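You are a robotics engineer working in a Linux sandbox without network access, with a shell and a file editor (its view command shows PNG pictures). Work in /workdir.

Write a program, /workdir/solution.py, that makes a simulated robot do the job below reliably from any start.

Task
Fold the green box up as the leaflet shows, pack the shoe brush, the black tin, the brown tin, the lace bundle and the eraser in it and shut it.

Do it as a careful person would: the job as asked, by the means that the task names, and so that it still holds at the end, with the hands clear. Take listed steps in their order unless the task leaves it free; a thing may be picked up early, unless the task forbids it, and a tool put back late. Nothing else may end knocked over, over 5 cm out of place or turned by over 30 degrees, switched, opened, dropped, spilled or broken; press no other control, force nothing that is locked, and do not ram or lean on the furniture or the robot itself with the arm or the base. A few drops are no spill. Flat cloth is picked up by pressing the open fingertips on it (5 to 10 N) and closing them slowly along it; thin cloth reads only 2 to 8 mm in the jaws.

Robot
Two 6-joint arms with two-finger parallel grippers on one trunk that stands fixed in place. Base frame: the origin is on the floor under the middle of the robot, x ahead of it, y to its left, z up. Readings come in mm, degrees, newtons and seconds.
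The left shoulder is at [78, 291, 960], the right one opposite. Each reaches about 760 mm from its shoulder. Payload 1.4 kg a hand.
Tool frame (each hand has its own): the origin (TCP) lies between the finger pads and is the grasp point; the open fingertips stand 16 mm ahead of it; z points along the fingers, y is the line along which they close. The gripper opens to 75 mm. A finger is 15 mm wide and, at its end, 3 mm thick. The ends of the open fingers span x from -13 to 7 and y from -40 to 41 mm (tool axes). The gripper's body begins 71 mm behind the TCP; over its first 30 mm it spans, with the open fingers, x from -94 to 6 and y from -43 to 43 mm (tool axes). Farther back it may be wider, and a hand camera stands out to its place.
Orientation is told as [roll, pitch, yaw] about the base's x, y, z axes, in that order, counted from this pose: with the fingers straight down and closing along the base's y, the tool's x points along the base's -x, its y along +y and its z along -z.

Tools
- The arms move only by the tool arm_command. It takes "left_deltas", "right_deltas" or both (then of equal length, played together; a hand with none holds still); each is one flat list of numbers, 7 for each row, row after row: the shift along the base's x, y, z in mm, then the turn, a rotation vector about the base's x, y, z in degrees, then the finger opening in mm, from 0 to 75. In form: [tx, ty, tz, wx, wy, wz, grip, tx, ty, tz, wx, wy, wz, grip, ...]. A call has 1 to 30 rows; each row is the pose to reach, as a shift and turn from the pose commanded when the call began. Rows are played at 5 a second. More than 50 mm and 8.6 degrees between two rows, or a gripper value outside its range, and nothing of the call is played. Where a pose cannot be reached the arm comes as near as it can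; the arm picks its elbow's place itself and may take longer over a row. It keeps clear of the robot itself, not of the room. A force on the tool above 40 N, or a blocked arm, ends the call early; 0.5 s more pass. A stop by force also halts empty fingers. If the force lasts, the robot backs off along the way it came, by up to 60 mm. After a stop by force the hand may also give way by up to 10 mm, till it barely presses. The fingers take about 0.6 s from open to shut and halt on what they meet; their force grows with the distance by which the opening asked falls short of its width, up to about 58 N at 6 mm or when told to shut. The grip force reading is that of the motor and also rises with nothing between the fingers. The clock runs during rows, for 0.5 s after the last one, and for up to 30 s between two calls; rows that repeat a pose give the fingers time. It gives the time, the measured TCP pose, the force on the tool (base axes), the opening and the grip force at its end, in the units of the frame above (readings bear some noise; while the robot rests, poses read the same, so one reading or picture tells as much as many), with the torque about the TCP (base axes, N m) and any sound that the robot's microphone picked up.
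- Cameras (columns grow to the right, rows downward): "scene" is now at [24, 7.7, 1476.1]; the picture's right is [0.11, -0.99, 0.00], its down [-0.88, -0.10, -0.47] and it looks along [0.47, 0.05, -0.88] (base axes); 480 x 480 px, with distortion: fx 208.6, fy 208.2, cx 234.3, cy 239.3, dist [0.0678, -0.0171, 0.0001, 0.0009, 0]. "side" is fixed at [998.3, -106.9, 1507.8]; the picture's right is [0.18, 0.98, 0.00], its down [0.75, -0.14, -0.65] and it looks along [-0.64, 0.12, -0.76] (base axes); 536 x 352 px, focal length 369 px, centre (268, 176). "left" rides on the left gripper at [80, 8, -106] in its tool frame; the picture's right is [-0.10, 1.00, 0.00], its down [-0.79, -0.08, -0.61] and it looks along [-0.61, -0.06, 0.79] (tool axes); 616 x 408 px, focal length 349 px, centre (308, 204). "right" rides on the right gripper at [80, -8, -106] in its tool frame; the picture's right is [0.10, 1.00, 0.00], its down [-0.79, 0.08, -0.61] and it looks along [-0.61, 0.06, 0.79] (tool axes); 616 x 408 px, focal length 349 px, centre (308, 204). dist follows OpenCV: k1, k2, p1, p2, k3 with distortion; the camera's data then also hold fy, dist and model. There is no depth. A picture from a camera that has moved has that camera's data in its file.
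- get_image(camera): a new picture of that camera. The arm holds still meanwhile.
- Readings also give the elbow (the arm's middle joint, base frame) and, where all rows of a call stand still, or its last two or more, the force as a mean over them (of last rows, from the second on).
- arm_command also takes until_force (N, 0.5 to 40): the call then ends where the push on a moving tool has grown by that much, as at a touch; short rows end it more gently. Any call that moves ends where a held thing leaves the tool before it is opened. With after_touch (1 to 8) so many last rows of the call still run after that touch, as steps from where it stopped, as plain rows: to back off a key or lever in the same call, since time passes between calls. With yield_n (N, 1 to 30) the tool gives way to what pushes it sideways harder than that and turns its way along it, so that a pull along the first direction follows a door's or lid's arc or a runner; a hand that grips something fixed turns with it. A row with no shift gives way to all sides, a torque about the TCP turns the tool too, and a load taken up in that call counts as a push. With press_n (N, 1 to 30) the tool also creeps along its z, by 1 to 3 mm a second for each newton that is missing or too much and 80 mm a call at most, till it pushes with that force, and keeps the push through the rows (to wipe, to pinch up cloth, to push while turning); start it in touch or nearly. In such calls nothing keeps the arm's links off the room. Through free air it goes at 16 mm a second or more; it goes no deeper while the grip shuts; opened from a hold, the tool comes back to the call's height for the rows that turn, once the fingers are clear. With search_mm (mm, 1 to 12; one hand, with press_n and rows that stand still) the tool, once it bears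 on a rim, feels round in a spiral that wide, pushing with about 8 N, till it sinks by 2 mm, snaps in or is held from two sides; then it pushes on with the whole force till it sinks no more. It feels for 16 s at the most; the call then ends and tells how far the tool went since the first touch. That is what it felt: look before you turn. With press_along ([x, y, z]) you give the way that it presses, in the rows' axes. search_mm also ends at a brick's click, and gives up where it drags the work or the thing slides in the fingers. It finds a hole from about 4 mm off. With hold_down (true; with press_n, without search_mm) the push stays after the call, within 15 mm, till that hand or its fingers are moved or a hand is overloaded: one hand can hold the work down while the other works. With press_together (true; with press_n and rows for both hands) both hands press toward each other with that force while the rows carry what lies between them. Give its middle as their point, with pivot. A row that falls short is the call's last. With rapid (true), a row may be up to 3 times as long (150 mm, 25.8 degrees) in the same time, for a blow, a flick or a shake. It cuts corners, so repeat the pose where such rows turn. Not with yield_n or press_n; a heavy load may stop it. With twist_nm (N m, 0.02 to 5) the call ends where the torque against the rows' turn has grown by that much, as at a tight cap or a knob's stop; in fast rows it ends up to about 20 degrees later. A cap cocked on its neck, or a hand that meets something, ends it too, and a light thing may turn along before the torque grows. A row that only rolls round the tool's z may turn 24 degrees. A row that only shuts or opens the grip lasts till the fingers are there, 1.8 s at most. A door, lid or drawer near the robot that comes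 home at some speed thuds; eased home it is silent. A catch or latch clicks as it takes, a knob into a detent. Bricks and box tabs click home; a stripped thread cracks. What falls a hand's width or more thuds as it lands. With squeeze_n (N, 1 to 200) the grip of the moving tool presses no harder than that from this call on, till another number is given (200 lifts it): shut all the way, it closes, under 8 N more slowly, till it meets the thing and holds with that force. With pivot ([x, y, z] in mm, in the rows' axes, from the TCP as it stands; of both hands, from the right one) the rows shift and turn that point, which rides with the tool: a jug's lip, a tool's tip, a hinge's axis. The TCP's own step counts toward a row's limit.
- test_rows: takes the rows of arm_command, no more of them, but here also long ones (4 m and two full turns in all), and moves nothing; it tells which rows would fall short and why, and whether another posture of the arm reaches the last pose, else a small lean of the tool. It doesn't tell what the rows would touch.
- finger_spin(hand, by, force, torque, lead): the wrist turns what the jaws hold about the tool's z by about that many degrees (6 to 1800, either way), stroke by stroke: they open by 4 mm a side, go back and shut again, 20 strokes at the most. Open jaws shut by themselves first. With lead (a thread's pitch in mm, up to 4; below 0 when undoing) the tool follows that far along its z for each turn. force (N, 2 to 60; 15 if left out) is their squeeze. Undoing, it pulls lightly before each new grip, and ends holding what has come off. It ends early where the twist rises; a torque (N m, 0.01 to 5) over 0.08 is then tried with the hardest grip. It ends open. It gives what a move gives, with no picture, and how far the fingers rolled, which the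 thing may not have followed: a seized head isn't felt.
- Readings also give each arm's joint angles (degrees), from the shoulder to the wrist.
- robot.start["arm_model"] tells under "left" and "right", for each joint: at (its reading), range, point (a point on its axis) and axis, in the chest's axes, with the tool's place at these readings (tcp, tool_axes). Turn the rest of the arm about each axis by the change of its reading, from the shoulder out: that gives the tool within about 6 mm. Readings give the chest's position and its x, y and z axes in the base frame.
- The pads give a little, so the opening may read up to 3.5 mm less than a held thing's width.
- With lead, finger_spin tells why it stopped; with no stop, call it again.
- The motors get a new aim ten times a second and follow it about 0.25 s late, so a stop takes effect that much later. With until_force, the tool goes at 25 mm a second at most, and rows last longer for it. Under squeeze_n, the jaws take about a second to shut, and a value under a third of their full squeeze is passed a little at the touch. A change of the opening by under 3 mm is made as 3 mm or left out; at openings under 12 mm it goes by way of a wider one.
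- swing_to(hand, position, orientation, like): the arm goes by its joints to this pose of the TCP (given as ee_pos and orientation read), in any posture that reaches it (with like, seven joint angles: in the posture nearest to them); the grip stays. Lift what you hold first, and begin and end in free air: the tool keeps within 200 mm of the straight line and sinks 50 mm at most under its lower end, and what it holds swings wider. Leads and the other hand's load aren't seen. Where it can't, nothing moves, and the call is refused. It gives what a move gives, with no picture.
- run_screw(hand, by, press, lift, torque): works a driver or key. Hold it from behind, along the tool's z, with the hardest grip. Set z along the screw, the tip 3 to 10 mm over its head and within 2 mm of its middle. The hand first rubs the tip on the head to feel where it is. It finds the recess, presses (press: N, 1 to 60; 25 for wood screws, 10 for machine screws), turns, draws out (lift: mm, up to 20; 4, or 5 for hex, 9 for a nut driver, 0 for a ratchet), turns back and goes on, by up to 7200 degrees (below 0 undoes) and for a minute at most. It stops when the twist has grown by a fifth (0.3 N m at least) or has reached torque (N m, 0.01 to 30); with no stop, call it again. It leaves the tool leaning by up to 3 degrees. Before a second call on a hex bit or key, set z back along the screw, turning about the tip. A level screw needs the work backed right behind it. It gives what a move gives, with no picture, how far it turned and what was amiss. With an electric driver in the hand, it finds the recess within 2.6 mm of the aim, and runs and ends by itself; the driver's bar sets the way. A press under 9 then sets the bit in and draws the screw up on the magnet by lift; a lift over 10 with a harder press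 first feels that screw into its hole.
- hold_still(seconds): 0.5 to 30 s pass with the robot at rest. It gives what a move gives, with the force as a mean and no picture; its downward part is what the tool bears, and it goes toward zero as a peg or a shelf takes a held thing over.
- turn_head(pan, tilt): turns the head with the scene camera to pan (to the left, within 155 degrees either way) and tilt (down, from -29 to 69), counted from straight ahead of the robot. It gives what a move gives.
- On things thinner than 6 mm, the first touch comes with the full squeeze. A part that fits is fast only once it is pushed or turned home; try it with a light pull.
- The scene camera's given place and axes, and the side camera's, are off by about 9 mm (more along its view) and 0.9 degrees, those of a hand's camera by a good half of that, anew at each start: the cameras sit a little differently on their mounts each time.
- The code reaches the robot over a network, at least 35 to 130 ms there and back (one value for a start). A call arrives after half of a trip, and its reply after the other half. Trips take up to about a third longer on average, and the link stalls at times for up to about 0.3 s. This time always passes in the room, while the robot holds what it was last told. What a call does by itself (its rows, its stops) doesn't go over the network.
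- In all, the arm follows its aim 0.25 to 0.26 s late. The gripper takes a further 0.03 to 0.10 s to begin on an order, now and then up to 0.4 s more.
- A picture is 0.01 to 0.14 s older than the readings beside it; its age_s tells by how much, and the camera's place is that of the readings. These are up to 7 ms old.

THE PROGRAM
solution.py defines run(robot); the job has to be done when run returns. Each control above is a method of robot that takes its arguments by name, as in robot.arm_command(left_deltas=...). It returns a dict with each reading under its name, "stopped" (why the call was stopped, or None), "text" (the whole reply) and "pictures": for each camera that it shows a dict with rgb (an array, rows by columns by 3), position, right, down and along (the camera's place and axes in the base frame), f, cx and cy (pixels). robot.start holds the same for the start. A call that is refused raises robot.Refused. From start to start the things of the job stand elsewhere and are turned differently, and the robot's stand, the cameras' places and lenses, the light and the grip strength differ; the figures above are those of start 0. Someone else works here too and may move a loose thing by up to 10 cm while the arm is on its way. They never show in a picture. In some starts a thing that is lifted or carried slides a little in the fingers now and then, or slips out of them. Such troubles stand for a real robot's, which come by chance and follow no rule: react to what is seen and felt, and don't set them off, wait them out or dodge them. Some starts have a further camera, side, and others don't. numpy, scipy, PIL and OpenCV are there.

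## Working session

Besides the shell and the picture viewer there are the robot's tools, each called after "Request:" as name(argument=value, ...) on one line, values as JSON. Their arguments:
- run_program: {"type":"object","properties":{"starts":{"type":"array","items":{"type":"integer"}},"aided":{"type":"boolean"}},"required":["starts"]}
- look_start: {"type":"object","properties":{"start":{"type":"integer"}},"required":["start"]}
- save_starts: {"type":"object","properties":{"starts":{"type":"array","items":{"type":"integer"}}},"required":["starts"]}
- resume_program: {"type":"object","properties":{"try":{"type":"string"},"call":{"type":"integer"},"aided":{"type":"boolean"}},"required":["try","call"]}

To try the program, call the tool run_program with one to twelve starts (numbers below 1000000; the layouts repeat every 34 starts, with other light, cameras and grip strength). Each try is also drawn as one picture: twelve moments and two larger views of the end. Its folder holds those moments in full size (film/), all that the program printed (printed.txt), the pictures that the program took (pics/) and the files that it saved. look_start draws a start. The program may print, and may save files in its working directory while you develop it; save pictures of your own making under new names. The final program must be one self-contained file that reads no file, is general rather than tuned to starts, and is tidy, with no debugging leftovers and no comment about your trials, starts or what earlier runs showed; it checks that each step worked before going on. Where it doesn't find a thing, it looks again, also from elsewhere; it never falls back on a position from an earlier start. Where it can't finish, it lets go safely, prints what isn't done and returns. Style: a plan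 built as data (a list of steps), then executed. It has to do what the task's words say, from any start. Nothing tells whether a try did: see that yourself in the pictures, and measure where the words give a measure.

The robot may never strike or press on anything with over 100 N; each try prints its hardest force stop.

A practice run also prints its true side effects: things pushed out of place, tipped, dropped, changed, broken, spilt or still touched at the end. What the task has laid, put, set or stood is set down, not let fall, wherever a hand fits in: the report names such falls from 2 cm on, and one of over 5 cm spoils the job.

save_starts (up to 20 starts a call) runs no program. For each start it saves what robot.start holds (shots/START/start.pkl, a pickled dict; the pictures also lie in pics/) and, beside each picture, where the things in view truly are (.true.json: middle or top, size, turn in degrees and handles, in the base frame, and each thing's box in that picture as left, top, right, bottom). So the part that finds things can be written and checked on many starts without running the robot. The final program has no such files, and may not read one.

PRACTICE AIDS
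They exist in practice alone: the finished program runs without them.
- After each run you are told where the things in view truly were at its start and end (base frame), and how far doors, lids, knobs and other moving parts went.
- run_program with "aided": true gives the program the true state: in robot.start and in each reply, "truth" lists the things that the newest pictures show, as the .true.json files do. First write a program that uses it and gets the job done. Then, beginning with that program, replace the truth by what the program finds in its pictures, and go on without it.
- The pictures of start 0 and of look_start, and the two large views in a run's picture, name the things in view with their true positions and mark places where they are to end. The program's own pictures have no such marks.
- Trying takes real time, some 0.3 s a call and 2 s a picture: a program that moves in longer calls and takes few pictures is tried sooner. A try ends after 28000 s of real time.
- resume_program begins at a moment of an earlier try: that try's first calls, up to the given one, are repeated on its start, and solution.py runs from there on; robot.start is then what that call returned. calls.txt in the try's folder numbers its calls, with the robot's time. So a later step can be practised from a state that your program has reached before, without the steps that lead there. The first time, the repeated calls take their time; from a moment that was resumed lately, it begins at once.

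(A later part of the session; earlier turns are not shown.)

```bash
cd /workdir; cat tools/shell.py tools/ed.py tools/dv.py tools/rep.py tools/dry.py tools/all.sh tools/why.py; ls runs | tail -12; df -h /workdir | tail -1
```

```text
"""development shell for the simulator: logs estimates against the truth, saves states for resuming"""
from dv import *
import dv,traceback,builtins
LOG=None
def log(*a):
    print(*a,file=LOG,flush=True) if LOG else print(*a)
dv.__dict__['print']=log
class Rec:
    def __init__(s,r): s.r=r;s.start=r.start;s.Refused=r.Refused;s.log=[];s.T={};s.fresh={};s.n=0;s.rows=0;s.t=r.start.get('time_s',0);s.take(r.start)
    def take(s,x):
        t=things(x);s.T.update(t);s.fresh.update(t);s.t=x.get('time_s',s.t)
    def __getattr__(s,k):
        f=getattr(s.r,k)
        def call(**a):
            x=f(**a);s.n+=1;s.take(x);s.rows+=len(a.get('left_deltas',()))//7
            if k=='get_image':
                B=s.B;s.log.append(dict(camera=a['camera'],call=s.n,T=dict(s.T),hands=copy.deepcopy(B.hands),box=B.box and (B.box.where,B.box.folds),goods=dict(B.goods),head=B.head))
            elif x.get('stopped') and 'left the tool' not in x['stopped'] or 'heard' in x['text']:
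                log('   !',s.n,[l[:110] for l in x['text'].split('\n') if l.startswith(('heard','stopped'))])
            return x
        return call
def truebox(T):
    g=T['green box'];return Box(*g['centre'][:2],g['yaw'],{TN.get(n[10:],n[10:]):x['now'] for n,x in T.items() if n.startswith('green box ') and 'now' in x})
class Dev(Job):
    peek=False
    def report(s,tag,show=()):
        R=s.robot
        if 'green box' not in R.T: return log(f'  #{R.n} {tag}',s.box.where.round(),*[f'{short(n)}={s.box.folds[n]:.0f}' for n in show])
        t=truebox(R.T);e=s.box.where-t.where;e[2]=wrap(e[2]);seen={TN.get(n[10:],n[10:]) for n in R.fresh};R.fresh={}
        bad=[n for n in PANELS if n in seen and(n in show or abs(s.box.folds[n]-t.folds[n])>(13 if n in('top','inner') else 7.5))];tilt=R.T['green box'].get('tilt',0)
        if bad or tilt>2 or tag<'see 0.7' or norm(e-getattr(s,'e0',99))>5: s.e0=e;log(f'  #{R.n} {tag}',t.where.round(),'e',e.round(),*[f'{short(n)}={t.folds[n]:.0f}{s.box.folds[n]-t.folds[n]:+.0f}' for n in bad],f'TILT {tilt}' if tilt and tilt>2 else '')
    def see(s,loose=(),*a):
        r=super().see(loose,*a);s.report(f'see {r[0]:.2f} p{len(s.robot.log)}'+''.join(f' ~{r[1][n]:.1f}' for n in loose[:2]),loose if len(loose)<5 else ());return r
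    def choose(s,*a): s.last=r=super().choose(*a);return r
    def begin(s,h,m,hold,*a):
        if h: log(f'  go {h.name[0]}{s.last[0]:.0f}',re.sub(r"np.\w+\((.*?)\)|'",r'\1',m.name)[:90],hold and (hold[0][:2],int(hold[1])))
        s.move_now=m;return super().begin(h,m,hold,*a)
    def shift(s,p): log('  shift',(p-s.box.where).round());super().shift(p)
    def work(s,h,w,*a,**k):
        super().work(h,w,*a,**k)
        if s.peek and 'green box' in s.robot.T:
            s.picture('scene');t=truebox(s.robot.T);pv=getattr(s,'prev',t);s.prev=t;q=lambda v:(v@t.R).round(1)
            log(f'    #{s.robot.n} {h.name[0]} lag',q(h.lag()),f'g{h.opening:.1f}',*([t.where.round()] if abs(t.where-pv.where).max()>1.5 else []),*[f'{short(n)}={t.folds[n]:.0f}' for n in PANELS if abs(t.folds[n]-pv.folds[n])>1.5])
    def tip(s,h,tip=TIP):
        """the true place of a point of the tool in the box's axes, from the hand's camera; and the estimate"""
        P=s.picture(h.name);t=truebox(s.robot.T);b=s.box;turn=t.R@b.R.T
        P.eye,P.axes=t.origin+turn@(P.eye-b.origin),turn@P.axes;P.doubt=np.repeat([5,1.],3)
        share=fit(t,[P],freedom(.01,.01),(20,16,12,8,5,5,3,3))[1]
        R=P.axes@(rot(h.errors[12:15])@h.mount[1]).T;p=P.eye-R@(h.mount[0]+h.errors[9:12])
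        return (p+R@tip-t.origin)@t.R,(h.at(tip)-b.origin)@b.R,share,t
    def play(s,tracks,**k):
        was=copy.deepcopy(s.hands)
        try: super().play(tracks,**k)
        except Trouble:
            pickle.dump((was,{h.name:t for h,t in tracks.items()},s.reply['text'],s.hands),open(f'stop_{s.robot.n}.pkl','wb'));raise
        finally:
            if s.box: builtins.print(f'#{s.robot.n}',*[f'{h.name[0]} lag {(h.lag()@s.box.R).round(1)} F {(h.wrench[:3]@s.box.R).round(1)} dev {(h.command-h.read).round(1)} g{h.opening:.1f}/{s.reply[h.name+"_grip_force"]:.0f} |' for h in tracks],file=DETAIL,flush=True)
    def spot(s,P,name,*a):
        r=super().spot(P,name,*a);t=s.robot.T.get(name)
        if r and t:
            p,y=s.lying()[name];e=p[:2]-t['centre'][:2];ey=wrap(2*(y-t['yaw']-90*(name=='eraser')))/2*('tin' not in name)
            if norm(e)>8 or abs(ey)>4 or s.peek: log('   spot',name[:5],f'p{len(s.robot.log)-1}',e.round(),round(ey))
        elif not r: log('   miss',name[:5],f'p{len(s.robot.log)-1}')
        return r
    def fetch(s,*a):
        r=super().fetch(*a);log(f'  #{s.robot.n} fetch',r[0].name,r[1],'lean',[round(float(np.degrees(np.arccos(-x[1][2,2])))) for x in r[2:]]);return r
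    def put(s,n):
        super().put(n);T=s.robot.T;t=truebox(T);log('  put at',((T[n]['centre']-t.origin)@t.R).round(),round(wrap(T[n]['yaw']-t.yaw)),'slot',s.arrangement[n])
    def save(s,i):
        pickle.dump({k:v for k,v in s.__dict__.items() if k not in('robot','last','move_now')}|dict(_n=s.robot.n,_T=s.robot.T),open(f'state_{i}.pkl','wb'))
def main(robot,state=None,first=0,last=99,peek=(),hook=None):
    global LOG,DETAIL
    LOG=open('log.txt','w');DETAIL=open('detail.txt','w');r=Rec(robot);t0=time.time();i=-1;end='finished'
    if state:
        B=Dev.__new__(Dev);d=pickle.load(open(state,'rb'));r.n=d.pop('_n');r.T=d.pop('_T');B.__dict__.update(d);B.robot=r
    else: B=Dev(r)
    r.B=B
    try:
        if not state: B.get_ready();B.report('ready')
        if hook: hook(B)
        for i,st in enumerate(PLAN):
            if first<=i<=last:
                B.save(i);log(f'{i} {st.words} #{r.n} t={r.t:.0f} real={time.time()-t0:.0f} cpu={time.process_time():.0f} rows={r.rows}');B.peek=i in peek;carry_out(B,st)
        B.save(min(len(PLAN),last+1))
    except (Trouble,robot.Refused) as e: end=f'stopped at {i}: {e}';log(end);B.back_off()
    except Exception: end=f'crash at {i}';log(traceback.format_exc()[-900:])
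    try:
        if last>=len(PLAN): B.stand_back()
    except Trouble as e: log(e)
    pickle.dump(dict(log=r.log,start=robot.start),open('rec.pkl','wb'));builtins.print(end,f't={r.t:.0f} real={time.time()-t0:.0f}')
"""exact replacements in src files"""
import glob
def rep(f,a,b,n=1):
    p=glob.glob(f'/workdir/src/{f}_*.py')[0] if len(f)==1 else '/workdir/'+f;s=open(p).read()
    assert s.count(a)==n,(f,s.count(a),a[:70]);open(p,'w').write(s.replace(a,b))
def cut(f,a,b,new=''):
    """replace from the start of a up to (not including) b"""
    p=glob.glob(f'/workdir/src/{f}_*.py')[0] if len(f)==1 else '/workdir/'+f;s=open(p).read()
    assert s.count(a)==1,(f,s.count(a),a[:70]);i=s.index(a);j=s.index(b,i+1) if b else len(s);open(p,'w').write(s[:i]+new+s[j:]);return s[i:j]
"""development shell: loads src/*"""
import sys,os,glob,pickle,time
sys.path.insert(0,'/workdir/tools')
for _f in sorted(glob.glob(os.environ.get('SRC','/workdir/src')+'/*.py')): exec(compile(open(_f).read(),_f,'exec'),globals())
np.set_printoptions(precision=1,suppress=True,linewidth=200)
TN={'left side':'left','right side':'right','front wall':'front','wall top':'top','inner wall':'inner','back wall':'back','left lid wing':'left wing','right lid wing':'right wing','lid flap':'tuck','tuck flap':'tuck','tuck':'tuck'}
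def things(r): t=r.get('truth',[]);return {x['name']:x for x in (t['things'] if isinstance(t,dict) else t)}
def short(n): return n if ' ' not in n else ''.join(w[0] for w in n.split())
"""offline replay of recorded pictures"""
from shell import *
from mont import mont
from PIL import Image
import json
class Rep:
    def __init__(s,run,base=None,state=None):
        s.dir=glob.glob(f'/workdir/runs/{run}')[0];s.r=pickle.load(open(s.dir+'/rec.pkl','rb'));s.start=(pickle.load(open(f'/workdir/runs/{base}/rec.pkl','rb')) if base else s.r)['start'];s.log=s.r['log'];s.B=Job(s)
        st=sorted(glob.glob(s.dir+'/state_*.pkl'))
        if st:
            d=pickle.load(open(st[0],'rb'))
            for k in ('table','room','board','woods','furniture','head_place'): setattr(s.B,k,d[k])
        s.files=[f for f in sorted(glob.glob(s.dir+'/pics/*.png'),key=lambda f:int(os.path.basename(f).split('_')[0])) if not os.path.basename(f).startswith('000')][-len(s.log):]
    def index(s,n): return [int(os.path.basename(f).split('_')[0]) for f in s.files].index(n)
    def get_image(s,camera):
        f=s.files[s.i];d=json.load(open(f[:-3]+'json'));d['rgb']=np.array(Image.open(f).convert('RGB'));s.i+=1;return dict(pictures={camera:d})
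    def goto(s,i):
        s.i=i;B=s.B;e=s.log[i];B.hands=B.left,B.right=copy.deepcopy(e['hands']);B.head=e['head'];B.box=e['box'] and Box(*e['box'][0],e['box'][1]);B.goods=dict(e['goods']);return B
    def pic(s,i): return s.goto(i).picture(s.log[i]['camera'])
    def box(s,i): return truebox(s.log[i]['T'])
def draw(P,box,reach=4,wire=False):
    im=np.uint8(255*(P.rgb/255)**.8*(.6+.4*P.clear[...,None])).copy();_,_,px,nn=P.visible(box);off=P.edges(box,reach)[0]
    if wire:
        for n,p in PANELS.items():
            c=box.on(n,np.concatenate([np.linspace(a,b,12) for a,b in zip(p[3],np.roll(p[3],-1,0))]));c=c[(c-P.eye)@P.axes[:,2]>30]
            for q in P.pixels(c): cv2.circle(im,tuple(np.int32(np.clip(q,-999,1999))),1,(255,255,255),-1)
    for p,o in zip(px,off): cv2.circle(im,tuple(np.int32(p*8+.5)),9,(255,0,0) if abs(o)<2 else (255,255,0) if abs(o)<99 else (0,200,255),-1,shift=3)
    return Image.fromarray(im)
"""dry run against an ideal robot: python3 tools/dry.py START..."""
from dv import *
from fake import Fake
_act=Hand.actual
Hand.actual=lambda h: getattr(h,'target',None) if hasattr(h,'target') else _act(h)
class Dry(Job):
    def __init__(s,n):
        r=Fake(n);super().__init__(r);T=s.T=things(r.start);g=T['green box'];s.box=Box(*g['centre'][:2],g['yaw']);s.out=[]
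        s.note_furniture(s.picture('scene'));s.find_board();s.stand_back()
    def find_goods(s,names):
        for n in names:
            t=s.T[n]
            if n not in s.goods: s.goods[n]=False,np.r_[t['centre'][:2],749.],t['yaw']+90*(n=='eraser')
    def spot(s,*a): return True
    def see(s,*a): return 1,dict.fromkeys(PANELS,1)
    def picture(s,n):
        r=super().picture(n)
        return r
    def grasp(s,h,g,**o): super().grasp(h,g,**o);h.opening=60 if g==50 else g or s.width
    def pinch(s,h,m,t): s.width=t-1;super().pinch(h,m,t)
    def start_side(s,n): s.width=60;super().start_side(n)
    def fetch(s,n,slot): r=super().fetch(n,slot);s.width=r[1];s.out.append(f'{r[0].name[0]}{s.transfer(n,slot,s.box,s.lying())[0]:.0f}/{np.degrees(np.arccos(-r[2][1][2,2])):.0f}');return r
    def work(s,h,w,*a,**k):
        super().work(h,w,*a,**k)
        if k.get('rest')==4: h.opening=8.5
    def choose(s,*a): s.last=r=super().choose(*a);return r
    def begin(s,h,m,*a):
        s.out.append(f'{h.name[0] if h else "-"}{s.last[0]:.0f}');return super().begin(h,m,*a)
    def shift(s,p): s.out.append('>%d,%d,%d'%tuple(p-s.box.where));super().shift(p)
def go(n,B=None,steps=None,save=None):
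    B=B or Dry(n);t00=time.process_time()
    for i,st in enumerate(PLAN):
        if steps and i not in steps: continue
        if save: pickle.dump({k:v for k,v in B.__dict__.items() if k not in('last',)},open(f'/tmp/dry_{n}_{i}.pkl','wb'))
        B.out=[];t=time.process_time()
        try:
            for k in range(3):
                if not done(B,st,0): st.action(B,st.thing);B.look(st.goal,st.loose)
        except Exception as e:
            print(f'{i}:',*B.out,'FAIL',repr(e) if not isinstance(e,Trouble) else e,B.box.where.round(),end=' ');break
        print(f'{i}:',*B.out,f'({time.process_time()-t:.0f})' if time.process_time()-t>25 else '',end='| ',flush=True)
    print('cpu',round(time.process_time()-t00),'rows',B.robot.rows//2);return B
def load(n,i):
    B=Dry.__new__(Dry);B.__dict__.update(pickle.load(open(f'/tmp/dry_{n}_{i}.pkl','rb')))
    B.goods={k:v if len(v)==3 else (False,*v) for k,v in B.goods.items()};return B
if __name__=='__main__':
    for n in sys.argv[1:]: print(n,end=') ');go(int(n),save=True)
#!/bin/bash
# all.sh layouts...: dry runs on a snapshot of src, results in /tmp/dry/N.txt
mkdir -p /tmp/dry; cd /workdir; export SRC=$(mktemp -d); cp src/* $SRC
echo "$@" | tr ' ' '\n' | xargs -P${P:-2} -I{} sh -c './py tools/dry.py {} > /tmp/dry/{}.txt 2>&1'
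for n in "$@"; do cat /tmp/dry/$n.txt; done
from dry import *
from mont import mont
from PIL import Image
def explain(B,moves,place,spots=None,press=0,n=4,hands=None):
    pl=np.array([place],float);rows=[]
    for m in moves:
        for h in hands or B.hands:
            p,R,g,w=m.elsewhere(pl);a=h.solve(p,R)[0];w=w[0]
            if h.room(a).min()<-130 or np.isnan(a).any(): continue
            aim=h.aim(a,h.torques(a,w));bl=h.balls(a,g);ba=h.balls(aim,g)
            c=dict(room=3*h.room(a).min(),raim=3*h.room(aim).min(),slack=3*h.slack(a,aim).min()+8,baim=gaps(ba,[BEAM]).min()+5,beam=gaps(bl,[BEAM]).min()-5,furn=gaps(bl,B.furniture[1:]).min()-5,tuck=tucked(bl).min()-15,fit=m.fit)
            rows.append((min(c.values())-m.cost,h,m,c,bl,ba,p[0],w,a))
    for sc,h,m,c,bl,ba,p,w,a in sorted(rows,key=lambda r:-r[0])[:n]:
        J=np.minimum(a-h.low,h.high-a).min(0).argmin()+1
        print(h.name[0],[x if not isinstance(x,tuple) else [float(y) for y in x] for x in m.arguments if not isinstance(x,list) and np.ndim(x)<2],round(sc),' '.join(f'{k}={v:.0f}' for k,v in c.items() if v<30),f'J{J}',end=' ')
        if spots is not None and sc>-10:
            k=sum(m.kept<m.held);f=w[:k,:3]*[1,1,0];bx=[Box(*place,b.folds) for b in m.keys[4]][:k]
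            room,balls,spot,turn=B.holds(B.other(h),spots,-press*Z-.7*f[norm(f).argmax()],bx[::-2])
            if not len(room): print('no holds');continue
            tw=75-100*abs(np.cross((p[:k]-bx[0].place(spot)[:,None])/1000,f)[...,2]+w[:k,5]).max(1)
            d=[between(balls[:,j],t[:k])-10 for j,t in enumerate((bl,ba,ba))];al=np.min([room,tw,*d],0);i=al.argmax()
            print('holds',len(room),spot[i][:2],'room',round(room[i]),'twist',round(tw[i]),'apart',[round(x[i]) for x in d],end='')
        print()
def topview(B,boxes=(),k=2.,balls=(),side=False):
    im=np.full((int(800/k),int(1200/k),3),255,np.uint8)
    P=(lambda p:np.c_[(650-p[:,1])/k,(1400-p[:,2])/k].astype(np.int32)) if side else (lambda p:np.c_[(650-p[:,1])/k,(780-p[:,0])/k].astype(np.int32))
    for m,A,h in B.furniture+[COLUMN]:
        c=m+(np.array(list(itertools.product((-1,1),repeat=3)))*h)@A.T;cv2.polylines(im,[cv2.convexHull(P(c))],True,(150,150,150))
    c,ax=B.table;cv2.polylines(im,[P(c+np.c_[TABLE_OUTLINE,np.zeros(6)]@ax.T)],False,(0,0,255))
    for b,col in zip([B.box]+list(boxes),[(0,160,0),(255,0,0),(0,0,0),(200,0,200)]*5):
        for name,p in PANELS.items(): cv2.polylines(im,[P(b.on(name,p[3]))],True,col)
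    for bs,col in zip([h.balls(h.target,h.grip) for h in B.hands]+list(balls),[(255,120,0),(0,150,255),(255,0,255),(120,120,0)]*5):
        for b,r in zip(P(bs),RADII): cv2.circle(im,tuple(b.tolist()),int(r/k),col)
    return Image.fromarray(im)
def show(B,**k): mont([topview(B,**k),topview(B,side=True,**k)],'/workdir/v/a.png',2,1,['',''])
def fail(n,i):
    import traceback
    B=load(n,i);st=PLAN[i];B.out=[]
    try:
        for k in range(3):
            if not done(B,st,0): st.action(B,st.thing);B.look(st.goal,st.loose)
    except Trouble as e:
        tb=e.__traceback__;fr=[]
        while tb: fr.append(tb.tb_frame);tb=tb.tb_next
        print(B.out,e,'<'.join(f'{f.f_code.co_name}:{f.f_lineno}' for f in fr[:0:-1]));return B,[f.f_locals for f in fr[::-1]]
    print(B.out);return B,None
077_start3
078_start3
079_start3
080_start3
081_start0
081_start1
081_start12
081_start17
081_start24
081_start4
081_start5
081_start7
/dev/vda        252G  6.3G   75G   8% /
```

```bash
cd /workdir; cut -c1-170 runs/081_start1/log.txt | grep -v '^    #' | head -150
```

```text
  #78 see 0.95 p23 [345. 188.  59.] e [-16.   2.  -0.] 
   spot shoe  p24 [-15.  -5.] 0
   spot black p24 [-16. -11.] 0
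   spot brown p24 [-17.  -8.] 0
   spot lace  p24 [-15.  -5.] -1
   spot erase p24 [-15.  -6.] -1
  #82 ready [345. 188.  59.] e [-16.   2.  -0.] 
0 bend the right side off the table #82 t=171 real=206 cpu=14 rows=610
  go l30 [spanning, right, -70, -1, 0] None
  #104 see 0.97 p37 ~1.1 [345. 187.  59.] e [-15.   2.  -0.] right=10+0 
1 raise the right side #104 t=204 real=262 cpu=15 rows=704
  go l30 [lifting, right, right, (154.4, -70), 1, 0, 0, ((153, 6),)] (array([-40., -20.]), 190)
  #130 see 0.91 p43 ~0.5 [346. 187.  59.] e [-15.   1.  -0.] right=88-1 
2 bend the left side off the table #130 t=253 real=338 cpu=17 rows=836
  go l30 [spanning, left, -70, 1, 0] None
  #149 see 0.93 p49 ~1.0 [346. 188.  59.] e [-15.   1.   0.] left=10-1 
3 raise the left side #149 t=290 real=393 cpu=18 rows=941
  go r18 [lifting, left, left, (-154.4, -70), -1, 0, -18, ((153, 6),)] (array([ 40., -20.]), 278)
  #176 see 0.88 p55 ~0.8 [348. 187.  59.] e [-15.   2.   0.] left=87-2 
4 fold the right front ear in #176 t=348 real=481 cpu=20 rows=1115
  go l16 [pinching, right front ear, (143.0, -132.0), -180.0, -1, 95, {right: 87}] (array([-65.,  50.]), 56)
  #199 see 0.85 p61 ~1.0 [347. 188.  59.] e [-14.   2.   1.] rfe=55-1 
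  go l27 [pinching, right front ear, (143.0, -132.0), -180.0, 1, 146, {right: 87}] (array([20., 50.]), 190)
fold the right front ear in: a move was cut short: right hand out of reach, approached as far as the arm can: row 8 (row 8: the arm would meet the other arm; short by 29.
  #207 see 0.86 p64 ~2.2 [347. 188.  59.] e [-15.   2.   1.] rfe=55+1 
  go l24 [pinching, right front ear, (143.0, -132.0), -180.0, 1, 120, {right: 87}] (array([-20.,  50.]), 58)
  #229 see 0.84 p70 ~1.9 [348. 188.  59.] e [-15.   3.   1.] rfe=70+11 
5 fold the left front ear in #229 t=457 real=648 cpu=23 rows=1438
  go r28 [pinching, left front ear, (-143.0, -132.0), -14.999999999999998, 1, 146, {left: 87}] (array([-20.,  50.]), 140)
  #237 see 0.72 p73 [348. 188.  59.] e [-15.   1.   0.] rfe=70+11 
  #253 see 0.89 p76 ~1.7 [349. 188.  59.] e [-14.   0.   1.] lfe=86-3 rfe=70+11 
6 fold the right back ear in #253 t=512 real=733 cpu=25 rows=1603
  shift [ 41.  22. -10.]
  go r30 [carrying, left, 0, -30, -1] None
  #257 see 0.89 p79 [349. 188.  59.] e [-16.   2.   0.] rfe=70+10 
  #268 see 0.89 p82 [392. 210.  49.] e [-13.   1.   0.] rfe=70+10 
  go l29 [pinching, right back ear, (143.0, 132.0), -165.00000000000003, -1, 146, {right: 87}] (array([ -65., -118.]), 343)
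  #273 see 0.86 p85 [392. 210.  49.] e [-15.   1.   0.] rfe=70+10 
  #289 see 0.89 p88 ~1.1 [390. 210.  50.] e [-14.   3.   0.] rfe=70+10 rbe=86+2 
7 raise the front wall #289 t=585 real=835 cpu=32 rows=1807
  go r21 [lifting, front, inner, (-85, -203.3), -1, 0, 20, ((13.5, 8.5), (42, 4), (88, 3))] (array([-60.,   0.]), 557)
  #295 see 0.85 p91 [390. 210.  50.] e [-14.   0.  -0.] rfe=70+10 
  #319 see 0.83 p94 ~0.9 [390. 210.  50.] e [-12.   1.   0.] front=51-1 right=76+10 
8 roll the front wall over its ears and lock it #319 t=655 real=934 cpu=35 rows=2031
  go r16 [rolling, -65, -1, 20] (array([-20.,  40.]), 423)
  #325 see 0.85 p97 [390. 210.  50.] e [-9.  2. -2.] right=76+10 
   ! 344 ['heard: click, click']
  #352 see 0.91 p100 ~1.5 ~15.0 [394. 210.  49.] e [-13.   3.  -0.] front=90+0 inner=89-1 rfe=90-9 
  #358 see 0.91 p103 ~0.8 ~15.0 [394. 210.  49.] e [-14.   3.  -0.] front=90-0 inner=89-0 rfe=90-9 
  #364 see 0.90 p106 ~1.2 ~12.3 [394. 210.  49.] e [-14.   1.  -0.] front=90+0 inner=89+5 rfe=90-9 
9 fold the left back ear in #364 t=731 real=1041 cpu=39 rows=2281
  shift [ -61. -151.  -63.]
  go l30 [carrying, right, -40, -30, -1] None
  #370 see 0.89 p109 [394. 210.  49.] e [-11.   6.  -0.] rfe=90-9 
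  #380 see 0.86 p112 [334.  59. -14.] e [-14.   0.   0.] rfe=90-9 
  go l15 [pinching, left back ear, (-143.0, 132.0), 0.0, -1, 146, {left: 87}] (array([20.,  0.]), 343)
  #386 see 0.87 p115 [334.  59. -14.] e [-15.  -3.   0.] rfe=90-9 
  #402 see 0.90 p118 ~2.8 [331.  61. -12.] e [-13.   1.   0.] lbe=88-1 rfe=90-9 
10 raise the back wall #402 t=840 real=1219 cpu=72 rows=2536
  go l30 [carrying, right, 0, 15, -1] None
  #407 see 0.82 p121 [331.  61. -12.] e [-12.  -3.  -0.] rfe=90-9 
  #420 see 0.92 p124 ~0.5 [332.  69. -10.] e [-14.   0.  -0.] back=30-1 rfe=90-9 
11 raise the lid #420 t=888 real=1293 cpu=83 rows=2636
  go l21 [swinging, tuck, (-60, 362), -1, 20, -20, 60] (array([101.5, -60. ]), 499)
  #426 see 0.85 p127 [332.  69. -10.] e [-13.   1.   0.] rfe=90-9 
  #439 see 0.91 p130 ~1.6 [331.  69. -10.] e [-13.  -1.   1.] lid=33-3 rfe=90-9 
12 fold the right wing in #439 t=940 real=1377 cpu=85 rows=2802
  shift [51. -5. 33.]
  go l30 [carrying, right, -40, -15, -1] None
  #444 see 0.88 p133 [331.  69. -10.] e [-11.  -2.  -0.] rfe=90-9 
  #455 see 0.91 p136 [388.  64.  23.] e [-13.   1.   1.] lfe=90-8 rfe=90-9 
  go l20 [pinching, right wing, (136.0, 289), -90.0, -1.0, 100, {tuck: 0}] (array([-45., -35.]), 70)
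  #460 see 0.80 p139 [388.  64.  23.] e [-14.   1.   1.] lfe=90-8 rfe=90-9 
  #476 see 0.89 p142 ~1.2 [388.  64.  23.] e [-12.  -1.   1.] tuck=0+8 lfe=90-8 rfe=90-10 rw=57-0 
  shift [26.  6. 18.]
  go r30 [carrying, left, -40, -30, -1] None
  #481 see 0.85 p145 [388.  64.  23.] e [-15.   3.   0.] lfe=90-8 
  #492 see 0.86 p148 [419.  68.  41.] e [-13.   0.   0.] lfe=90-8 
  go l18 [pinching, right wing, (136.0, 289), -98.0, -1.0, 162, {back: 65, tuck: -25}] (array([  0., -35.]), 202)
  #497 see 0.76 p151 [419.  68.  41.] e [-16.   1.   1.] lfe=90-8 rfe=90-10 
  #514 see 0.91 p154 ~1.4 [419.  68.  41.] e [-12.  -1.   0.] lfe=90-8 rfe=90-10 rw=94+2 
13 fold the left wing in #514 t=1088 real=1606 cpu=96 rows=3231
  go l12 [pinching, left wing, (-136.0, 289), -82.0, 1.0, 162, {tuck: -25}] (array([-45., -35.]), 57)
  #520 see 0.80 p157 [419.  68.  41.] e [-15.   1.   1.] lfe=90-8 rfe=90-10 
fold the left wing in: a move was cut short: left hand out of reach, approached as far as the arm can: row 11 (row 11: the arm would meet the other arm; short by 3.0 mm a
   ! 531 ['stopped in row 6 (left hand): the arm was blocked (arm near the other arm); the commanded pose is now the meas']
  #538 see 0.87 p160 ~0.8 [406.  57.  37.] e [-14.   1.  -0.] lfe=90-8 lw=14+0 rfe=90-10 
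  go l15 [pinching, left wing, (-136.0, 289), -70.0, 1.0, 162, {tuck: -25}] (array([-45.,  10.]), 343)
  #545 see 0.85 p163 [406.  57.  37.] e [-15.  -0.   1.] lfe=90-8 
fold the left wing in: a move was cut short: left hand out of reach, approached as far as the arm can: row 10 (row 10: the arm would meet the other arm; short by 5.0 mm a
  #562 see 0.91 p166 ~1.2 [400.  25.  33.] e [-13.  -0.  -0.] lfe=90-8 lw=19+1 rfe=90-10 
  go l11 [pinching, left wing, (-136.0, 289), -82.0, 1.0, 162, {tuck: -25}] (array([-45.,  10.]), 344)
  #569 see 0.80 p169 [400.  25.  33.] e [-14.  -0.  -0.] lfe=90-8 
  #586 see 0.81 p172 ~1.2 [398.  27.  35.] e [-12.   1.   0.] tuck=-12+22 lfe=90-8 lw=94+1 
14 fold the tuck in #586 t=1220 real=1805 cpu=101 rows=3731
  shift [58. 82. 34.]
  go r30 [carrying, left, 40, 0, 1] None
  #591 see 0.74 p175 [398.  27.  35.] e [-11.   2.   0.] tuck=-12+23 lfe=90-8 rfe=90-11 
  #603 see 0.84 p178 [458. 106.  69.] e [-14.   2.   1.] tuck=-12+22 lfe=90-8 rfe=90-11 
  go r26 [pinching, tuck, (0, 345), -50, -1, 130, {back: 24}] (array([101.5,  20. ]), 425)
  #610 see 0.76 p181 [458. 106.  69.] e [-10.   2.   0.] tuck=-12+20 rfe=90-11 
  #627 see 0.93 p184 ~1.0 [458. 105.  69.] e [-12.   3.   1.] tuck=74-0 rfe=90-11 
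15 pack the shoe brush #627 t=1302 real=1938 cpu=108 rows=3970
   spot shoe  p184 [-16.  -5.] -5
   spot shoe  p185 [-13.  -2.] -5
  #633 fetch left 34 lean [42, 36]
  #640 see 0.85 p189 [458. 105.  69.] e [-13.   3.   1.] lfe=90-8 rfe=90-11 
   spot shoe  p189 [-15.   3.] 0
  put at [ 35. -36.  14.] -180 slot [ 28 -36   0]
  #653 see 0.92 p193 [458. 105.  69.] e [-12.   2.   1.] lfe=90-8 rfe=90-11 
16 pack the black tin #653 t=1345 real=1999 cpu=111 rows=4103
   spot black p193 [-18.  -9.] 0
   spot black p194 [-16.  -2.] 0
  #659 fetch left 55 lean [42, 28]
  #667 see 0.90 p198 [458. 105.  69.] e [-14.   3.   1.] lfe=90-9 rfe=90-11 
   miss black p198
   miss black p199
   miss black p200
   miss black p201
   miss black p203
   miss black p204
   miss black p205
   miss black p206
   miss black p207
   spot black p208 [-14.   3.] 0
  put at [57. 33. 13.] -38 slot [57 33  0]
  #704 see 0.91 p212 [458. 105.  69.] e [-11.   3.   1.] lfe=90-9 rfe=90-11 
17 pack the brown tin #704 t=1428 real=2107 cpu=113 rows=4391
   spot brown p212 [-20.  -6.] 0
   spot brown p213 [-21.  -3.] 0
  #710 fetch right 55 lean [49, 35]
  #718 see 0.85 p217 [458. 105.  69.] e [-13.   2.   1.] lfe=90-9 rfe=90-11 
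pack the brown tin: a move was cut short: right hand out of reach, approached as far as the arm can: row 1 (row 1: the arm can't take that pose from this posture; short b
  #729 see 0.89 p220 [453.  98.  71.] e [-13.   3.   1.] lfe=90-9 
   miss brown p220
   miss brown p221
   miss brown p222
   miss brown p223
   miss brown p225
   miss brown p226
   spot brown p227 [-16.   2.] 0
  #756 see 0.87 p231 [453.  98.  71.] e [-12.   2.   1.] lfe=90-9 rfe=90-11 
18 pack the lace bundle #756 t=1497 real=2193 cpu=115 rows=4611
   spot lace  p231 [-15.  -4.] 1
   spot lace  p232 [-19.  -1.] 0
  #761 fetch right 24 lean [28, 29]
pack the lace bundle: the fingers did not get hold of the lace bundle
  #770 see 0.89 p236 [453.  98.  71.] e [-11.   1.   1.] lfe=90-9 
   miss lace  p236
   miss lace  p237
```

```bash
cd /workdir; for n in 24 12; do echo "== $n"; awk '/^7 /,/^11 /' runs/081_start$n/log.txt | cut -c1-190 | grep -v '^    #' | head -48; done
```

```text
== 24
7 raise the front wall #373 t=729 real=1040 cpu=68 rows=2215
  shift [-26.  16.   3.]
  go r30 [carrying, left, 40, -30, -1] None
  #388 see 0.74 p124 [311. 285.  57.] e [ 3.  1. -1.] rbe=-31+117 
  go r12 [lifting, front, inner, (-85, -203.3), -1, 0, 20, ((13.5, 8.5), (42, 4), (88, 3))] (array([-20.,  40.]), 412)
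  #394 see 0.72 p127 [311. 285.  57.] e [ 0.  2. -0.] rbe=-31+117 
  #418 see 0.78 p130 ~1.0 [311. 285.  57.] e [ 3.  0. -1.] front=51-1 rbe=-31+117 
8 roll the front wall over its ears and lock it #418 t=833 real=1205 cpu=88 rows=2499
  shift [   5. -117.   15.]
  go l30 [carrying, right, -40, -30, -1] None
  #422 see 0.76 p133 [311. 285.  57.] e [ 3.  0. -1.] rbe=-31+117 
  #432 see 0.85 p136 [312. 170.  71.] e [ 4. -1.  0.] rbe=-31+117 
  go r22 [rolling, -65, -1, 20] (array([60., 40.]), 122)
  #437 see 0.82 p139 [312. 170.  71.] e [ 3. -2.  0.] rbe=-31+117 
roll the front wall over its ears and lock it: the fingers did not get hold of the front wall
  #457 see 0.74 p142 ~2.9 ~8.7 [312. 170.  71.] e [ 6. -0.  0.] front=52+8 top=55-16 inner=45-16 rbe=-31+117 
  #461 see 0.87 p145 ~0.8 ~5.5 [312. 170.  71.] e [1. 0. 0.] front=52-2 inner=45+1 rbe=-31+117 
  #467 see 0.82 p148 ~1.4 ~7.6 [312. 170.  71.] e [ 3.  2. -0.] front=52-2 inner=45-2 rbe=-31+117 
  go l17 [rolling, 65, 1, -20] (array([-20.,  40.]), 45)
roll the front wall over its ears and lock it: the fingers did not get hold of the front wall
  #493 see 0.84 p154 ~0.8 ~4.0 [312. 170.  71.] e [3. 1. 0.] front=32-0 inner=23-0 rbe=-31+117 
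  go r17 [rolling, -35, -1, 20] (array([60.,  0.]), 278)
  #498 see 0.81 p157 [312. 170.  71.] e [1. 1. 0.] rbe=-31+117 
roll the front wall over its ears and lock it: the fingers did not get hold of the front wall
   ! 510 ['stopped in row 3 (left hand): the force on the tool passed its limit at 40 N (the readings are from after the ']
  #520 see 0.88 p160 ~0.7 ~6.0 [313. 170.  71.] e [ 2. -2.  0.] front=23-1 inner=24+1 rbe=-31+117 
  #523 see 0.89 p163 ~0.7 ~6.0 [313. 170.  71.] e [ 2. -2.  0.] inner=24-0 rbe=-31+117 
  #527 see 0.86 p166 ~1.1 ~6.0 [313. 170.  71.] e [ 1. -1.  0.] inner=24+4 rbe=-31+117 
  go l13 [rolling, 35, 1, -20] (array([-20.,  40.]), 45)
  #533 see 0.78 p169 [313. 170.  71.] e [ 2. -1. -0.] rbe=-31+117 
roll the front wall over its ears and lock it: the fingers did not get hold of the front wall
  #553 see 0.86 p172 ~0.9 ~4.0 [313. 170.  71.] e [ 5. -0. -0.] front=18-1 inner=24-11 rbe=-31+117 
  go l13 [rolling, 65, 1, -20] (array([-20.,  40.]), 45)
roll the front wall over its ears and lock it: the fingers did not get hold of the front wall
  #578 see 0.88 p178 ~0.8 ~3.7 [314. 170.  71.] e [ 2. -0. -0.] front=17-2 inner=24-2 rbe=-31+117 
  shift [-9. 11. -4.]
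  go l30 [carrying, right, -40, 0, -1] None
  #583 see 0.87 p181 [314. 170.  71.] e [ 2. -0. -0.] rbe=-31+117 
  #593 see 0.84 p184 [307. 178.  68.] e [1. 1. 0.] rbe=-31+117 
  go r11 [rolling, -65, -1, 20] (array([60., 40.]), 110)
  #599 see 0.80 p187 [307. 178.  68.] e [0. 1. 0.] rbe=-31+117 
roll the front wall over its ears and lock it: the fingers did not get hold of the front wall
  #620 see 0.88 p190 ~0.7 ~4.7 [307. 177.  68.] e [ 3. -0.  0.] front=17-3 inner=22-3 rbe=-31+117 
  #624 see 0.87 p193 ~0.8 ~5.1 [307. 177.  68.] e [ 3. -0.  0.] front=17-4 inner=22-3 rbe=-31+117 
  #631 see 0.87 p196 ~1.3 ~3.9 [307. 177.  68.] e [ 3. -0.  0.] front=17-1 inner=22-3 rbe=-31+117 
stopped at 8: could not roll the front wall over its ears and lock it
== 12
7 raise the front wall #239 t=527 real=768 cpu=33 rows=1672
  go r25 [lifting, front, inner, (-85, -203.3), -1, 0, 0, ((13.5, 8.5), (42, 4), (88, 3))] (array([-60.,  40.]), 401)
  #268 see 0.83 p85 ~1.7 [316.  36.  25.] e [-3.  3.  0.] front=51-4 
8 roll the front wall over its ears and lock it #268 t=596 real=875 cpu=35 rows=1892
  shift [-18. 132.  45.]
  go l30 [carrying, right, -40, -15, -1] None
  go r22 [rolling, -65, -1, 20] (array([60., 40.]), 122)
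roll the front wall over its ears and lock it: a move was cut short: left hand out of reach, approached as far as the arm can: row 1 (row 1: the arm would meet the robot's body; short by 7.0
  #307 see 0.75 p97 ~2.2 ~7.5 [298. 157.  67.] e [-4.  2.  1.] front=52+7 top=57-20 inner=10+14 rbe=70+16 
  #310 see 0.79 p100 ~0.9 ~6.7 [298. 157.  67.] e [-7.  2.  1.] front=52-2 inner=10+11 rbe=70+16 
  #313 see 0.83 p103 ~0.9 ~6.6 [298. 157.  67.] e [-7.  2.  1.] front=52-2 inner=10+6 rbe=70+16 
  go l24 [rolling, 65, 1, -20] (array([-60.,   0.]), 153)
roll the front wall over its ears and lock it: the fingers did not get hold of the front wall
  #339 see 0.65 p109 ~1.0 ~7.9 [295. 159.  67.] e [-5.  2.  1.] front=61-1 top=29+15 inner=6+84 right=79+8 rbe=70+16 
  #344 see 0.87 p112 ~1.0 ~6.0 [293. 164.  69.] e [-4.  2.  0.] front=52-3 inner=6-8 rbe=70+16 
  #349 see 0.87 p115 ~1.2 ~9.8 [293. 164.  69.] e [-5.  2.  0.] front=52-2 inner=6-7 rbe=70+15 
  go l18 [rolling, 35, 1, -20] (array([20., 40.]), 45)
  #354 see 0.82 p118 [293. 164.  69.] e [-8.  2.  0.] rbe=70+15 
roll the front wall over its ears and lock it: the hands find no clear way
  #373 see 0.73 p121 ~1.4 ~11.4 [293. 164.  69.] e [-5.  5.  0.] front=90-1 top=78+13 inner=101-3 rbe=70+15 
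  #377 see 0.83 p124 ~1.2 ~12.5 [293. 164.  69.] e [-7.  1.  1.] inner=101-14 rbe=70+15 
  #381 see 0.81 p127 ~1.0 ~15.0 [293. 164.  69.] e [-6.  1.  1.] front=90-1 top=78+14 inner=101-14 rbe=70+14 
9 fold the left back ear in #381 t=774 real=1144 cpu=58 rows=2417
  shift [153. -73.  -7.]
  go l30 [carrying, right, 0, 0, -1] None
  #385 see 0.78 p130 [293. 164.  69.] e [-5.  2.  0.] top=78+14 inner=101-14 rbe=70+14 
  #396 see 0.92 p133 [447.  91.  62.] e [-4.  3.  1.] top=79+14 inner=100-14 rbe=70+14 
  go r13 [pinching, left back ear, (-143.0, 132.0), 14.999999999999998, -1, 146, {left: 87}] (array([ 65., -50.]), 267)
  #401 see 0.90 p136 [447.  91.  62.] e [-4.  6.  1.] top=79+14 inner=100-14 rbe=70+14 
  #417 see 0.92 p139 ~1.3 [446.  90.  62.] e [-4.  4.  1.] top=79+14 inner=100-14 lbe=87+1 rbe=70+13 
10 raise the back wall #417 t=870 real=1302 cpu=84 rows=2641
raise the back wall: the hands find no room to work
  #422 see 0.91 p142 ~0.6 [446.  90.  62.] e [-4.  4.  1.] top=79+14 back=0-1 rbe=70+13 
  go r20 [carrying, front, 0, 30, 1] None
  #427 see 0.88 p145 [446.  90.  62.] e [-7.  4.  1.] top=79+14 inner=100-14 rbe=70+12 
   ! 429 ['heard: click, click']
  #439 see 0.88 p148 ~0.8 [490.  63.  43.] e [-3.  1.  1.] top=77+16 inner=102-16 lid=23-20 
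  go r3 [carrying, left, -35, -30, -1] None
  #443 see 0.85 p151 [490.  63.  43.] e [-4.  1.  1.] top=77+16 inner=102-16 back=-0+15 
  #455 see 0.86 p154 ~0.7 [485.  62.  46.] e [-4.  1.  0.] top=77+16 inner=102-16 back=9+13 lid=23-17 
11 raise the lid #455 t=982 real=1510 cpu=129 rows=2822
```

```bash
cd /workdir; for n in 17; do echo "== $n"; awk '/^7 /,/^9 /' runs/081_start$n/log.txt | cut -c1-170 | grep -v '^    #' | head -48; done; for n in 1 4 5 7 12 24; do awk '/^7 /,/^8 /' runs/081_start$n/log.txt | grep 'go ' | grep lifting | cut -c1-150; done
```

```text
== 17
7 raise the front wall #338 t=707 real=1028 cpu=76 rows=2140
  shift [ -9.  39. -14.]
  go r30 [carrying, left, 0, -15, 1] None
  go r28 [lifting, front, inner, (-85, -203.3), -1, 0, 0, ((13.5, 8.5), (42, 4), (88, 3))] (array([-60.,   0.]), 558)
raise the front wall: the finger slipped off the card's edge
  #371 see 0.90 p124 ~1.5 [359. 117.  44.] e [-6. -6. -1.] front=1-3 
  go r23 [lifting, front, inner, (-25, -203.3), -1, 0, 20, ((13.5, 8.5), (42, 4), (88, 3))] (array([-60.,   0.]), 558)
raise the front wall: the finger slipped off the card's edge
  #390 see 0.90 p130 ~1.5 [359. 117.  44.] e [-5. -6. -0.] front=1-4 top=-1+16 
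  go r23 [lifting, front, inner, (-85, -203.3), -1, 12, 0, ((13.5, 8.5), (42, 4), (88, 3))] (array([-60.,   0.]), 558)
  #395 see 0.81 p133 [359. 117.  44.] e [-7. -6. -0.] top=-1+16 
raise the front wall: the finger slipped off the card's edge
  #407 see 0.87 p136 ~1.5 [359. 117.  44.] e [-5. -7. -1.] front=0-4 top=-0+20 inner=-0-14 
  go r19 [lifting, front, inner, (-85, -203.3), -1, 0, 20, ((13.5, 8.5), (42, 4), (88, 3))] (array([-60.,  40.]), 413)
  #413 see 0.82 p139 [359. 117.  44.] e [-6. -6. -0.] top=-0+20 inner=-0-14 
raise the front wall: the finger slipped off the card's edge
  #425 see 0.87 p142 ~1.5 [360. 116.  44.] e [-5. -5. -0.] front=1-6 top=-1+22 inner=-1-14 
  go r16 [lifting, front, inner, (-85, -203.3), -1, 0, 0, ((13.5, 8.5), (42, 4), (88, 3))] (array([-60.,   0.]), 558)
  #430 see 0.80 p145 [360. 116.  44.] e [-8. -6. -0.] top=-1+22 inner=-1-14 
raise the front wall: the finger slipped off the card's edge
  #442 see 0.88 p148 ~1.3 [359. 116.  44.] e [-5. -7. -1.] front=0-4 top=5+18 
  go r16 [lifting, front, inner, (-85, -203.3), -1, 15, 20, ((13.5, 8.5), (42, 4), (88, 3))] (array([-60.,  40.]), 413)
  #447 see 0.83 p151 [359. 116.  44.] e [-7. -6. -0.] top=5+18 
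  #470 see 0.90 p154 ~0.8 [359. 115.  44.] e [-4. -6. -1.] front=46-0 
8 roll the front wall over its ears and lock it #470 t=970 real=1415 cpu=100 rows=3026
  go r13 [rolling, -65, -1, 20] (array([20., 40.]), 19)
   ! 492 ['heard: click, click']
  #500 see 0.91 p160 ~1.3 ~15.0 [360. 115.  44.] e [-4. -5. -0.] front=90+1 inner=89-1 
  #506 see 0.89 p163 ~1.0 ~14.9 [360. 115.  44.] e [-3. -4.  0.] front=90+1 inner=89-2 
  #511 see 0.86 p166 ~1.2 ~11.2 [360. 115.  44.] e [-3. -5. -0.] front=90+1 top=90+14 inner=89+2 
9 fold the left back ear in #511 t=1043 real=1534 cpu=103 rows=3287
  go r21 [lifting, front, inner, (-85, -203.3), -1, 0, 20, ((13.5, 8.5), (42, 4), (88, 3))] (array([-60.,   0.]), 557)
  go r26 [lifting, front, inner, (-25, -203.3), -1, 0, 0, ((13.5, 8.5), (42, 4), (88, 3))] (array([-20.,  40.]), 410)
  go r16 [lifting, front, inner, (-25, -203.3), -1, 0, 20, ((13.5, 8.5), (42, 4), (88, 3))] (array([20., 40.]), 412)
  go r19 [lifting, front, inner, (-25, -203.3), -1, 0, 20, ((13.5, 8.5), (42, 4), (88, 3))] (array([-20.,  40.]), 413)
  go r25 [lifting, front, inner, (-85, -203.3), -1, 0, 0, ((13.5, 8.5), (42, 4), (88, 3))] (array([-60.,  40.]), 401)
  go r12 [lifting, front, inner, (-85, -203.3), -1, 0, 20, ((13.5, 8.5), (42, 4), (88, 3))] (array([-20.,  40.]), 412)
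```

```bash
cd /workdir; awk -F'[# ]' '$2>=438 && $2<=452' runs/081_start24/detail.txt | cut -c1-210; echo; awk -F'[# ]' '$2>=326 && $2<=346' runs/081_start1/detail.txt | cut -c1-210
```

```text
#438 l lag [ 0.5 -3.1  1.6] F [0. 0. 0.] dev [ 0.1  0.4  0.1 -0.5 -0.1  0. ] g0.0/42 |
#439 l lag [ 0.5 -5.5 -0.2] F [  0.   0. -15.] dev [ 0.2  3.3  2.1  0.8 -0.4 -0.1] g0.0/42 |
#441 r lag [-1.3  0.4  7. ] F [ 0.   0.9 -7. ] dev [0.2 1.9 1.9 1.9 0.1 0.7] g57.6/0 | l lag [ 0.3 -5.1 -0.4] F [ -0.   -0.6 -15. ] dev [ 0.3  3.2  1.9 -0.2 -0.5  0.2] g0.0/42 |
#442 r lag [-0.7  2.3  5.8] F [-0.   0.  -7.1] dev [-0.   2.1  1.8  1.5 -0.3  0.3] g57.8/0 | l lag [ 0.2 -5.2 -0.4] F [  0.  -0. -15.] dev [ 0.3  3.3  2.1  0.8 -0.5  0.1] g0.0/42 |
#443 r lag [0.2 6.  5.1] F [-0.  -0.9 -7.1] dev [-0.   2.1  1.6  1.2 -0.9  0.2] g57.8/0 | l lag [ 0.  -5.8 -0.2] F [  0.    0.7 -15. ] dev [ 0.2  3.5  2.2  1.8 -0.5  0. ] g0.0/42 |
#444 r lag [0.5 6.9 3.9] F [-0.  -1.9 -6.9] dev [-0.4  2.2  1.4  0.8 -1.3 -0.1] g57.8/0 | l lag [ 0.1 -6.7  0.1] F [  0.    1.3 -15. ] dev [ 0.3  3.5  2.4  2.5 -0.5 -0.2] g0.0/42 |
#445 r lag [0.8 7.2 1.1] F [ 0.  -2.8 -6.7] dev [-0.9  2.5  1.2  0.1 -1.9 -0.3] g57.8/1 | l lag [ 0.2 -8.1  0.5] F [ -0.    1.9 -15. ] dev [ 0.4  3.6  2.5  3.3 -0.5 -0.3] g0.0/42 |
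#446 r lag [ 0.9  8.6 -0.5] F [ 0.  -3.6 -6.3] dev [-0.8  2.4  1.2 -0.5 -2.5 -0.2] g49.0/1 | l lag [ 0.3 -8.7  0.5] F [ -0.    2.5 -15. ] dev [ 0.3  3.7  2.6  4.  -0.4 -0.6] g0.0/43 |
#447 r lag [ -0.2  -2.7 -15.5] F [ 0.   0.  -0.3] dev [ 0.2  2.2  0.3 -2.5 -1.6 -1. ] g15.0/31 | l lag [-0.  -5.6 -0.2] F [  0.   0. -15.] dev [ 0.3  3.3  2.1  0.8 -0.6  0. ] g0.0/42 |
#448 r lag [ -0.6  -3.2 -15. ] F [0. 0. 0.] dev [ 0.2  1.8  0.2 -2.  -1.7 -1. ] g14.2/54 | l lag [-0.  -5.6 -0.2] F [  0.   0. -15.] dev [ 0.2  3.3  2.1  0.7 -0.5 -0.1] g0.0/43 |
#449 r lag [-0.4 -3.3 -4.4] F [0. 0. 0.] dev [-0.3 -0.2  0.1 -0.7 -0.4  0.2] g32.5/0 | l lag [ 0.1 -5.6 -0.2] F [  0.   0. -15.] dev [ 0.2  3.3  2.1  0.7 -0.5 -0. ] g0.0/42 |
#450 r lag [-2.5  1.2 -3.4] F [0. 0. 0.] dev [-0.2 -0.8  0.8 -0.5  0.3  0.1] g32.3/0 | l lag [ 0.1 -5.6 -0.3] F [  0.   0. -15.] dev [ 0.2  3.3  2.1  0.7 -0.5 -0. ] g0.0/43 |
#451 l lag [ 0.3 -3.  -0.2] F [0. 0. 0.] dev [ 0.1 -0.3  0.3 -0.2  0.   0.1] g0.0/42 |
#452 l lag [ 0.2  2.9 -1.8] F [0. 0. 0.] dev [ 0.6 -0.5  0.1  0.2 -0.3  0.9] g0.0/42 |

#326 l lag [ 3.4 -4.4  4.5] F [0. 0. 0.] dev [ 0.3 -0.1 -0.5  0.5 -0.6  0.5] g0.0/45 |
#327 l lag [ 5.  -4.8  2.8] F [  0.   0. -15.] dev [ 0.1  3.3  1.9  7.2  4.  -0.7] g0.0/45 |
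#329 r lag [6.4 4.6 1.2] F [ 0.   0.9 -7. ] dev [ 1.   3.1  1.8 -0.3 -0.6  0.5] g57.8/0 | l lag [ 4.6 -4.3  1.8] F [ -0.   -0.6 -15. ] dev [-0.3  3.3  1.4  7.3  4.2 -0.4] g0.0/45 |
#330 r lag [ 6.7  5.7 -4.1] F [ 0.   0.  -7.1] dev [ 0.6  3.3  2.8 -1.5 -1.1  0.3] g57.8/0 | l lag [ 4.5 -4.2  1.7] F [ -0.  -0. -15.] dev [-0.1  3.5  1.5  8.   4.4 -0.5] g0.0/45 |
#331 r lag [ 6.7  6.8 -7.2] F [-0.  -0.9 -7.1] dev [ 0.4  3.6  2.8 -1.6 -2.   0.1] g57.8/0 | l lag [ 4.6 -4.2  2. ] F [  0.    0.7 -15. ] dev [-0.   3.5  1.6  8.9  4.7 -0.6] g0.0/46 |
#332 r lag [6.4 5.  4. ] F [ 0.   0.5 -2. ] dev [ 0.4 -0.1  0.  -0.5  0.4  0.3] g57.8/0 | l lag [ 4.6 -4.2  1.7] F [ -0.   -0.4 -15. ] dev [-0.1  3.4  1.4  7.7  4.2 -0.3] g0.0/45 |
#333 r lag [ 7.2 10.9  8.3] F [ 0.  -1.9 -6.9] dev [ 0.1  2.2  2.1 -0.1 -1.7 -0.1] g58.1/0 | l lag [ 4.6 -3.8  2.1] F [  0.    1.3 -15. ] dev [ 0.1  3.5  2.   9.3  5.  -0.5] g0.0/45 |
#334 r lag [ 7.5 12.2 10.5] F [-0.  -2.8 -6.7] dev [-0.3  2.2  1.4  0.7 -2.1 -0.5] g58.1/0 | l lag [ 4.6 -4.3  2.6] F [  0.    1.9 -15. ] dev [ 0.   3.4  2.3  9.5  5.4 -0.7] g0.0/46 |
#335 r lag [ 9.4 11.1 13.9] F [-0.  -3.6 -6.3] dev [-0.6  1.5  1.6  0.3 -3.  -0.5] g49.1/1 | l lag [ 4.9 -4.4  1.7] F [  0.    2.5 -15. ] dev [ 0.1  3.8  2.5  9.8  5.7 -0.7] g0.0/45 |
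#336 r lag [10.  -2.1 -0.4] F [ 0.   0.  -0.3] dev [ 0.3  0.9  0.4 -2.6 -2.1 -0.4] g14.0/24 | l lag [ 4.6 -3.8  1.6] F [  0.   0. -15.] dev [-0.2  3.4  1.9  7.3  4.6 -0.4] g0.0/46 |
#337 r lag [9.7 0.9 0.3] F [0. 0. 0.] dev [-0.   0.3  0.2 -2.3 -0.4  1.1] g8.4/59 | l lag [ 4.5 -3.6  1.5] F [  0.   0. -15.] dev [-0.1  3.4  1.9  7.4  4.5 -0.3] g0.0/45 |
#338 l lag [ 0.6  0.2 -1. ] F [0. 0. 0.] dev [ 0.1 -0.2 -0.6  0.5 -0.1  0.7] g0.0/46 |
#340 l lag [-0.   0.6  1.2] F [0. 0. 0.] dev [-0.3 -1.2  1.5 -1.   0.5 -0.1] g0.0/46 |
#341 l lag [ 1.1 -0.2  0.9] F [0. 0. 0.] dev [ 0.  -0.3 -0.2 -0.  -0.1  0.1] g0.0/45 |
#342 r lag [8.8 2.  0.1] F [0. 0. 0.] dev [ 0.1  0.4 -0.  -1.9 -0.3  0.7] g8.4/59 |
#343 l lag [ 1.7 -2.2 -3.7] F [  0.   0. -24.] dev [-0.   9.   3.  -6.  -0.3  0.2] g0.0/45 |
#344 r lag [7.  1.4 1.6] F [0. 0. 0.] dev [ 0.   0.3 -0.1 -1.2 -0.1  0.5] g20.5/0 |
#345 r lag [4.4 2.  2.2] F [0. 0. 0.] dev [ 0.2 -0.3 -1.1  0.1 -0.3  0.1] g23.5/0 |
#346 l lag [ 0.3  1.7 -2.2] F [0. 0. 0.] dev [ 0.1 -0.1 -0.8  0.9 -0.3  0.2] g0.0/45 |
```

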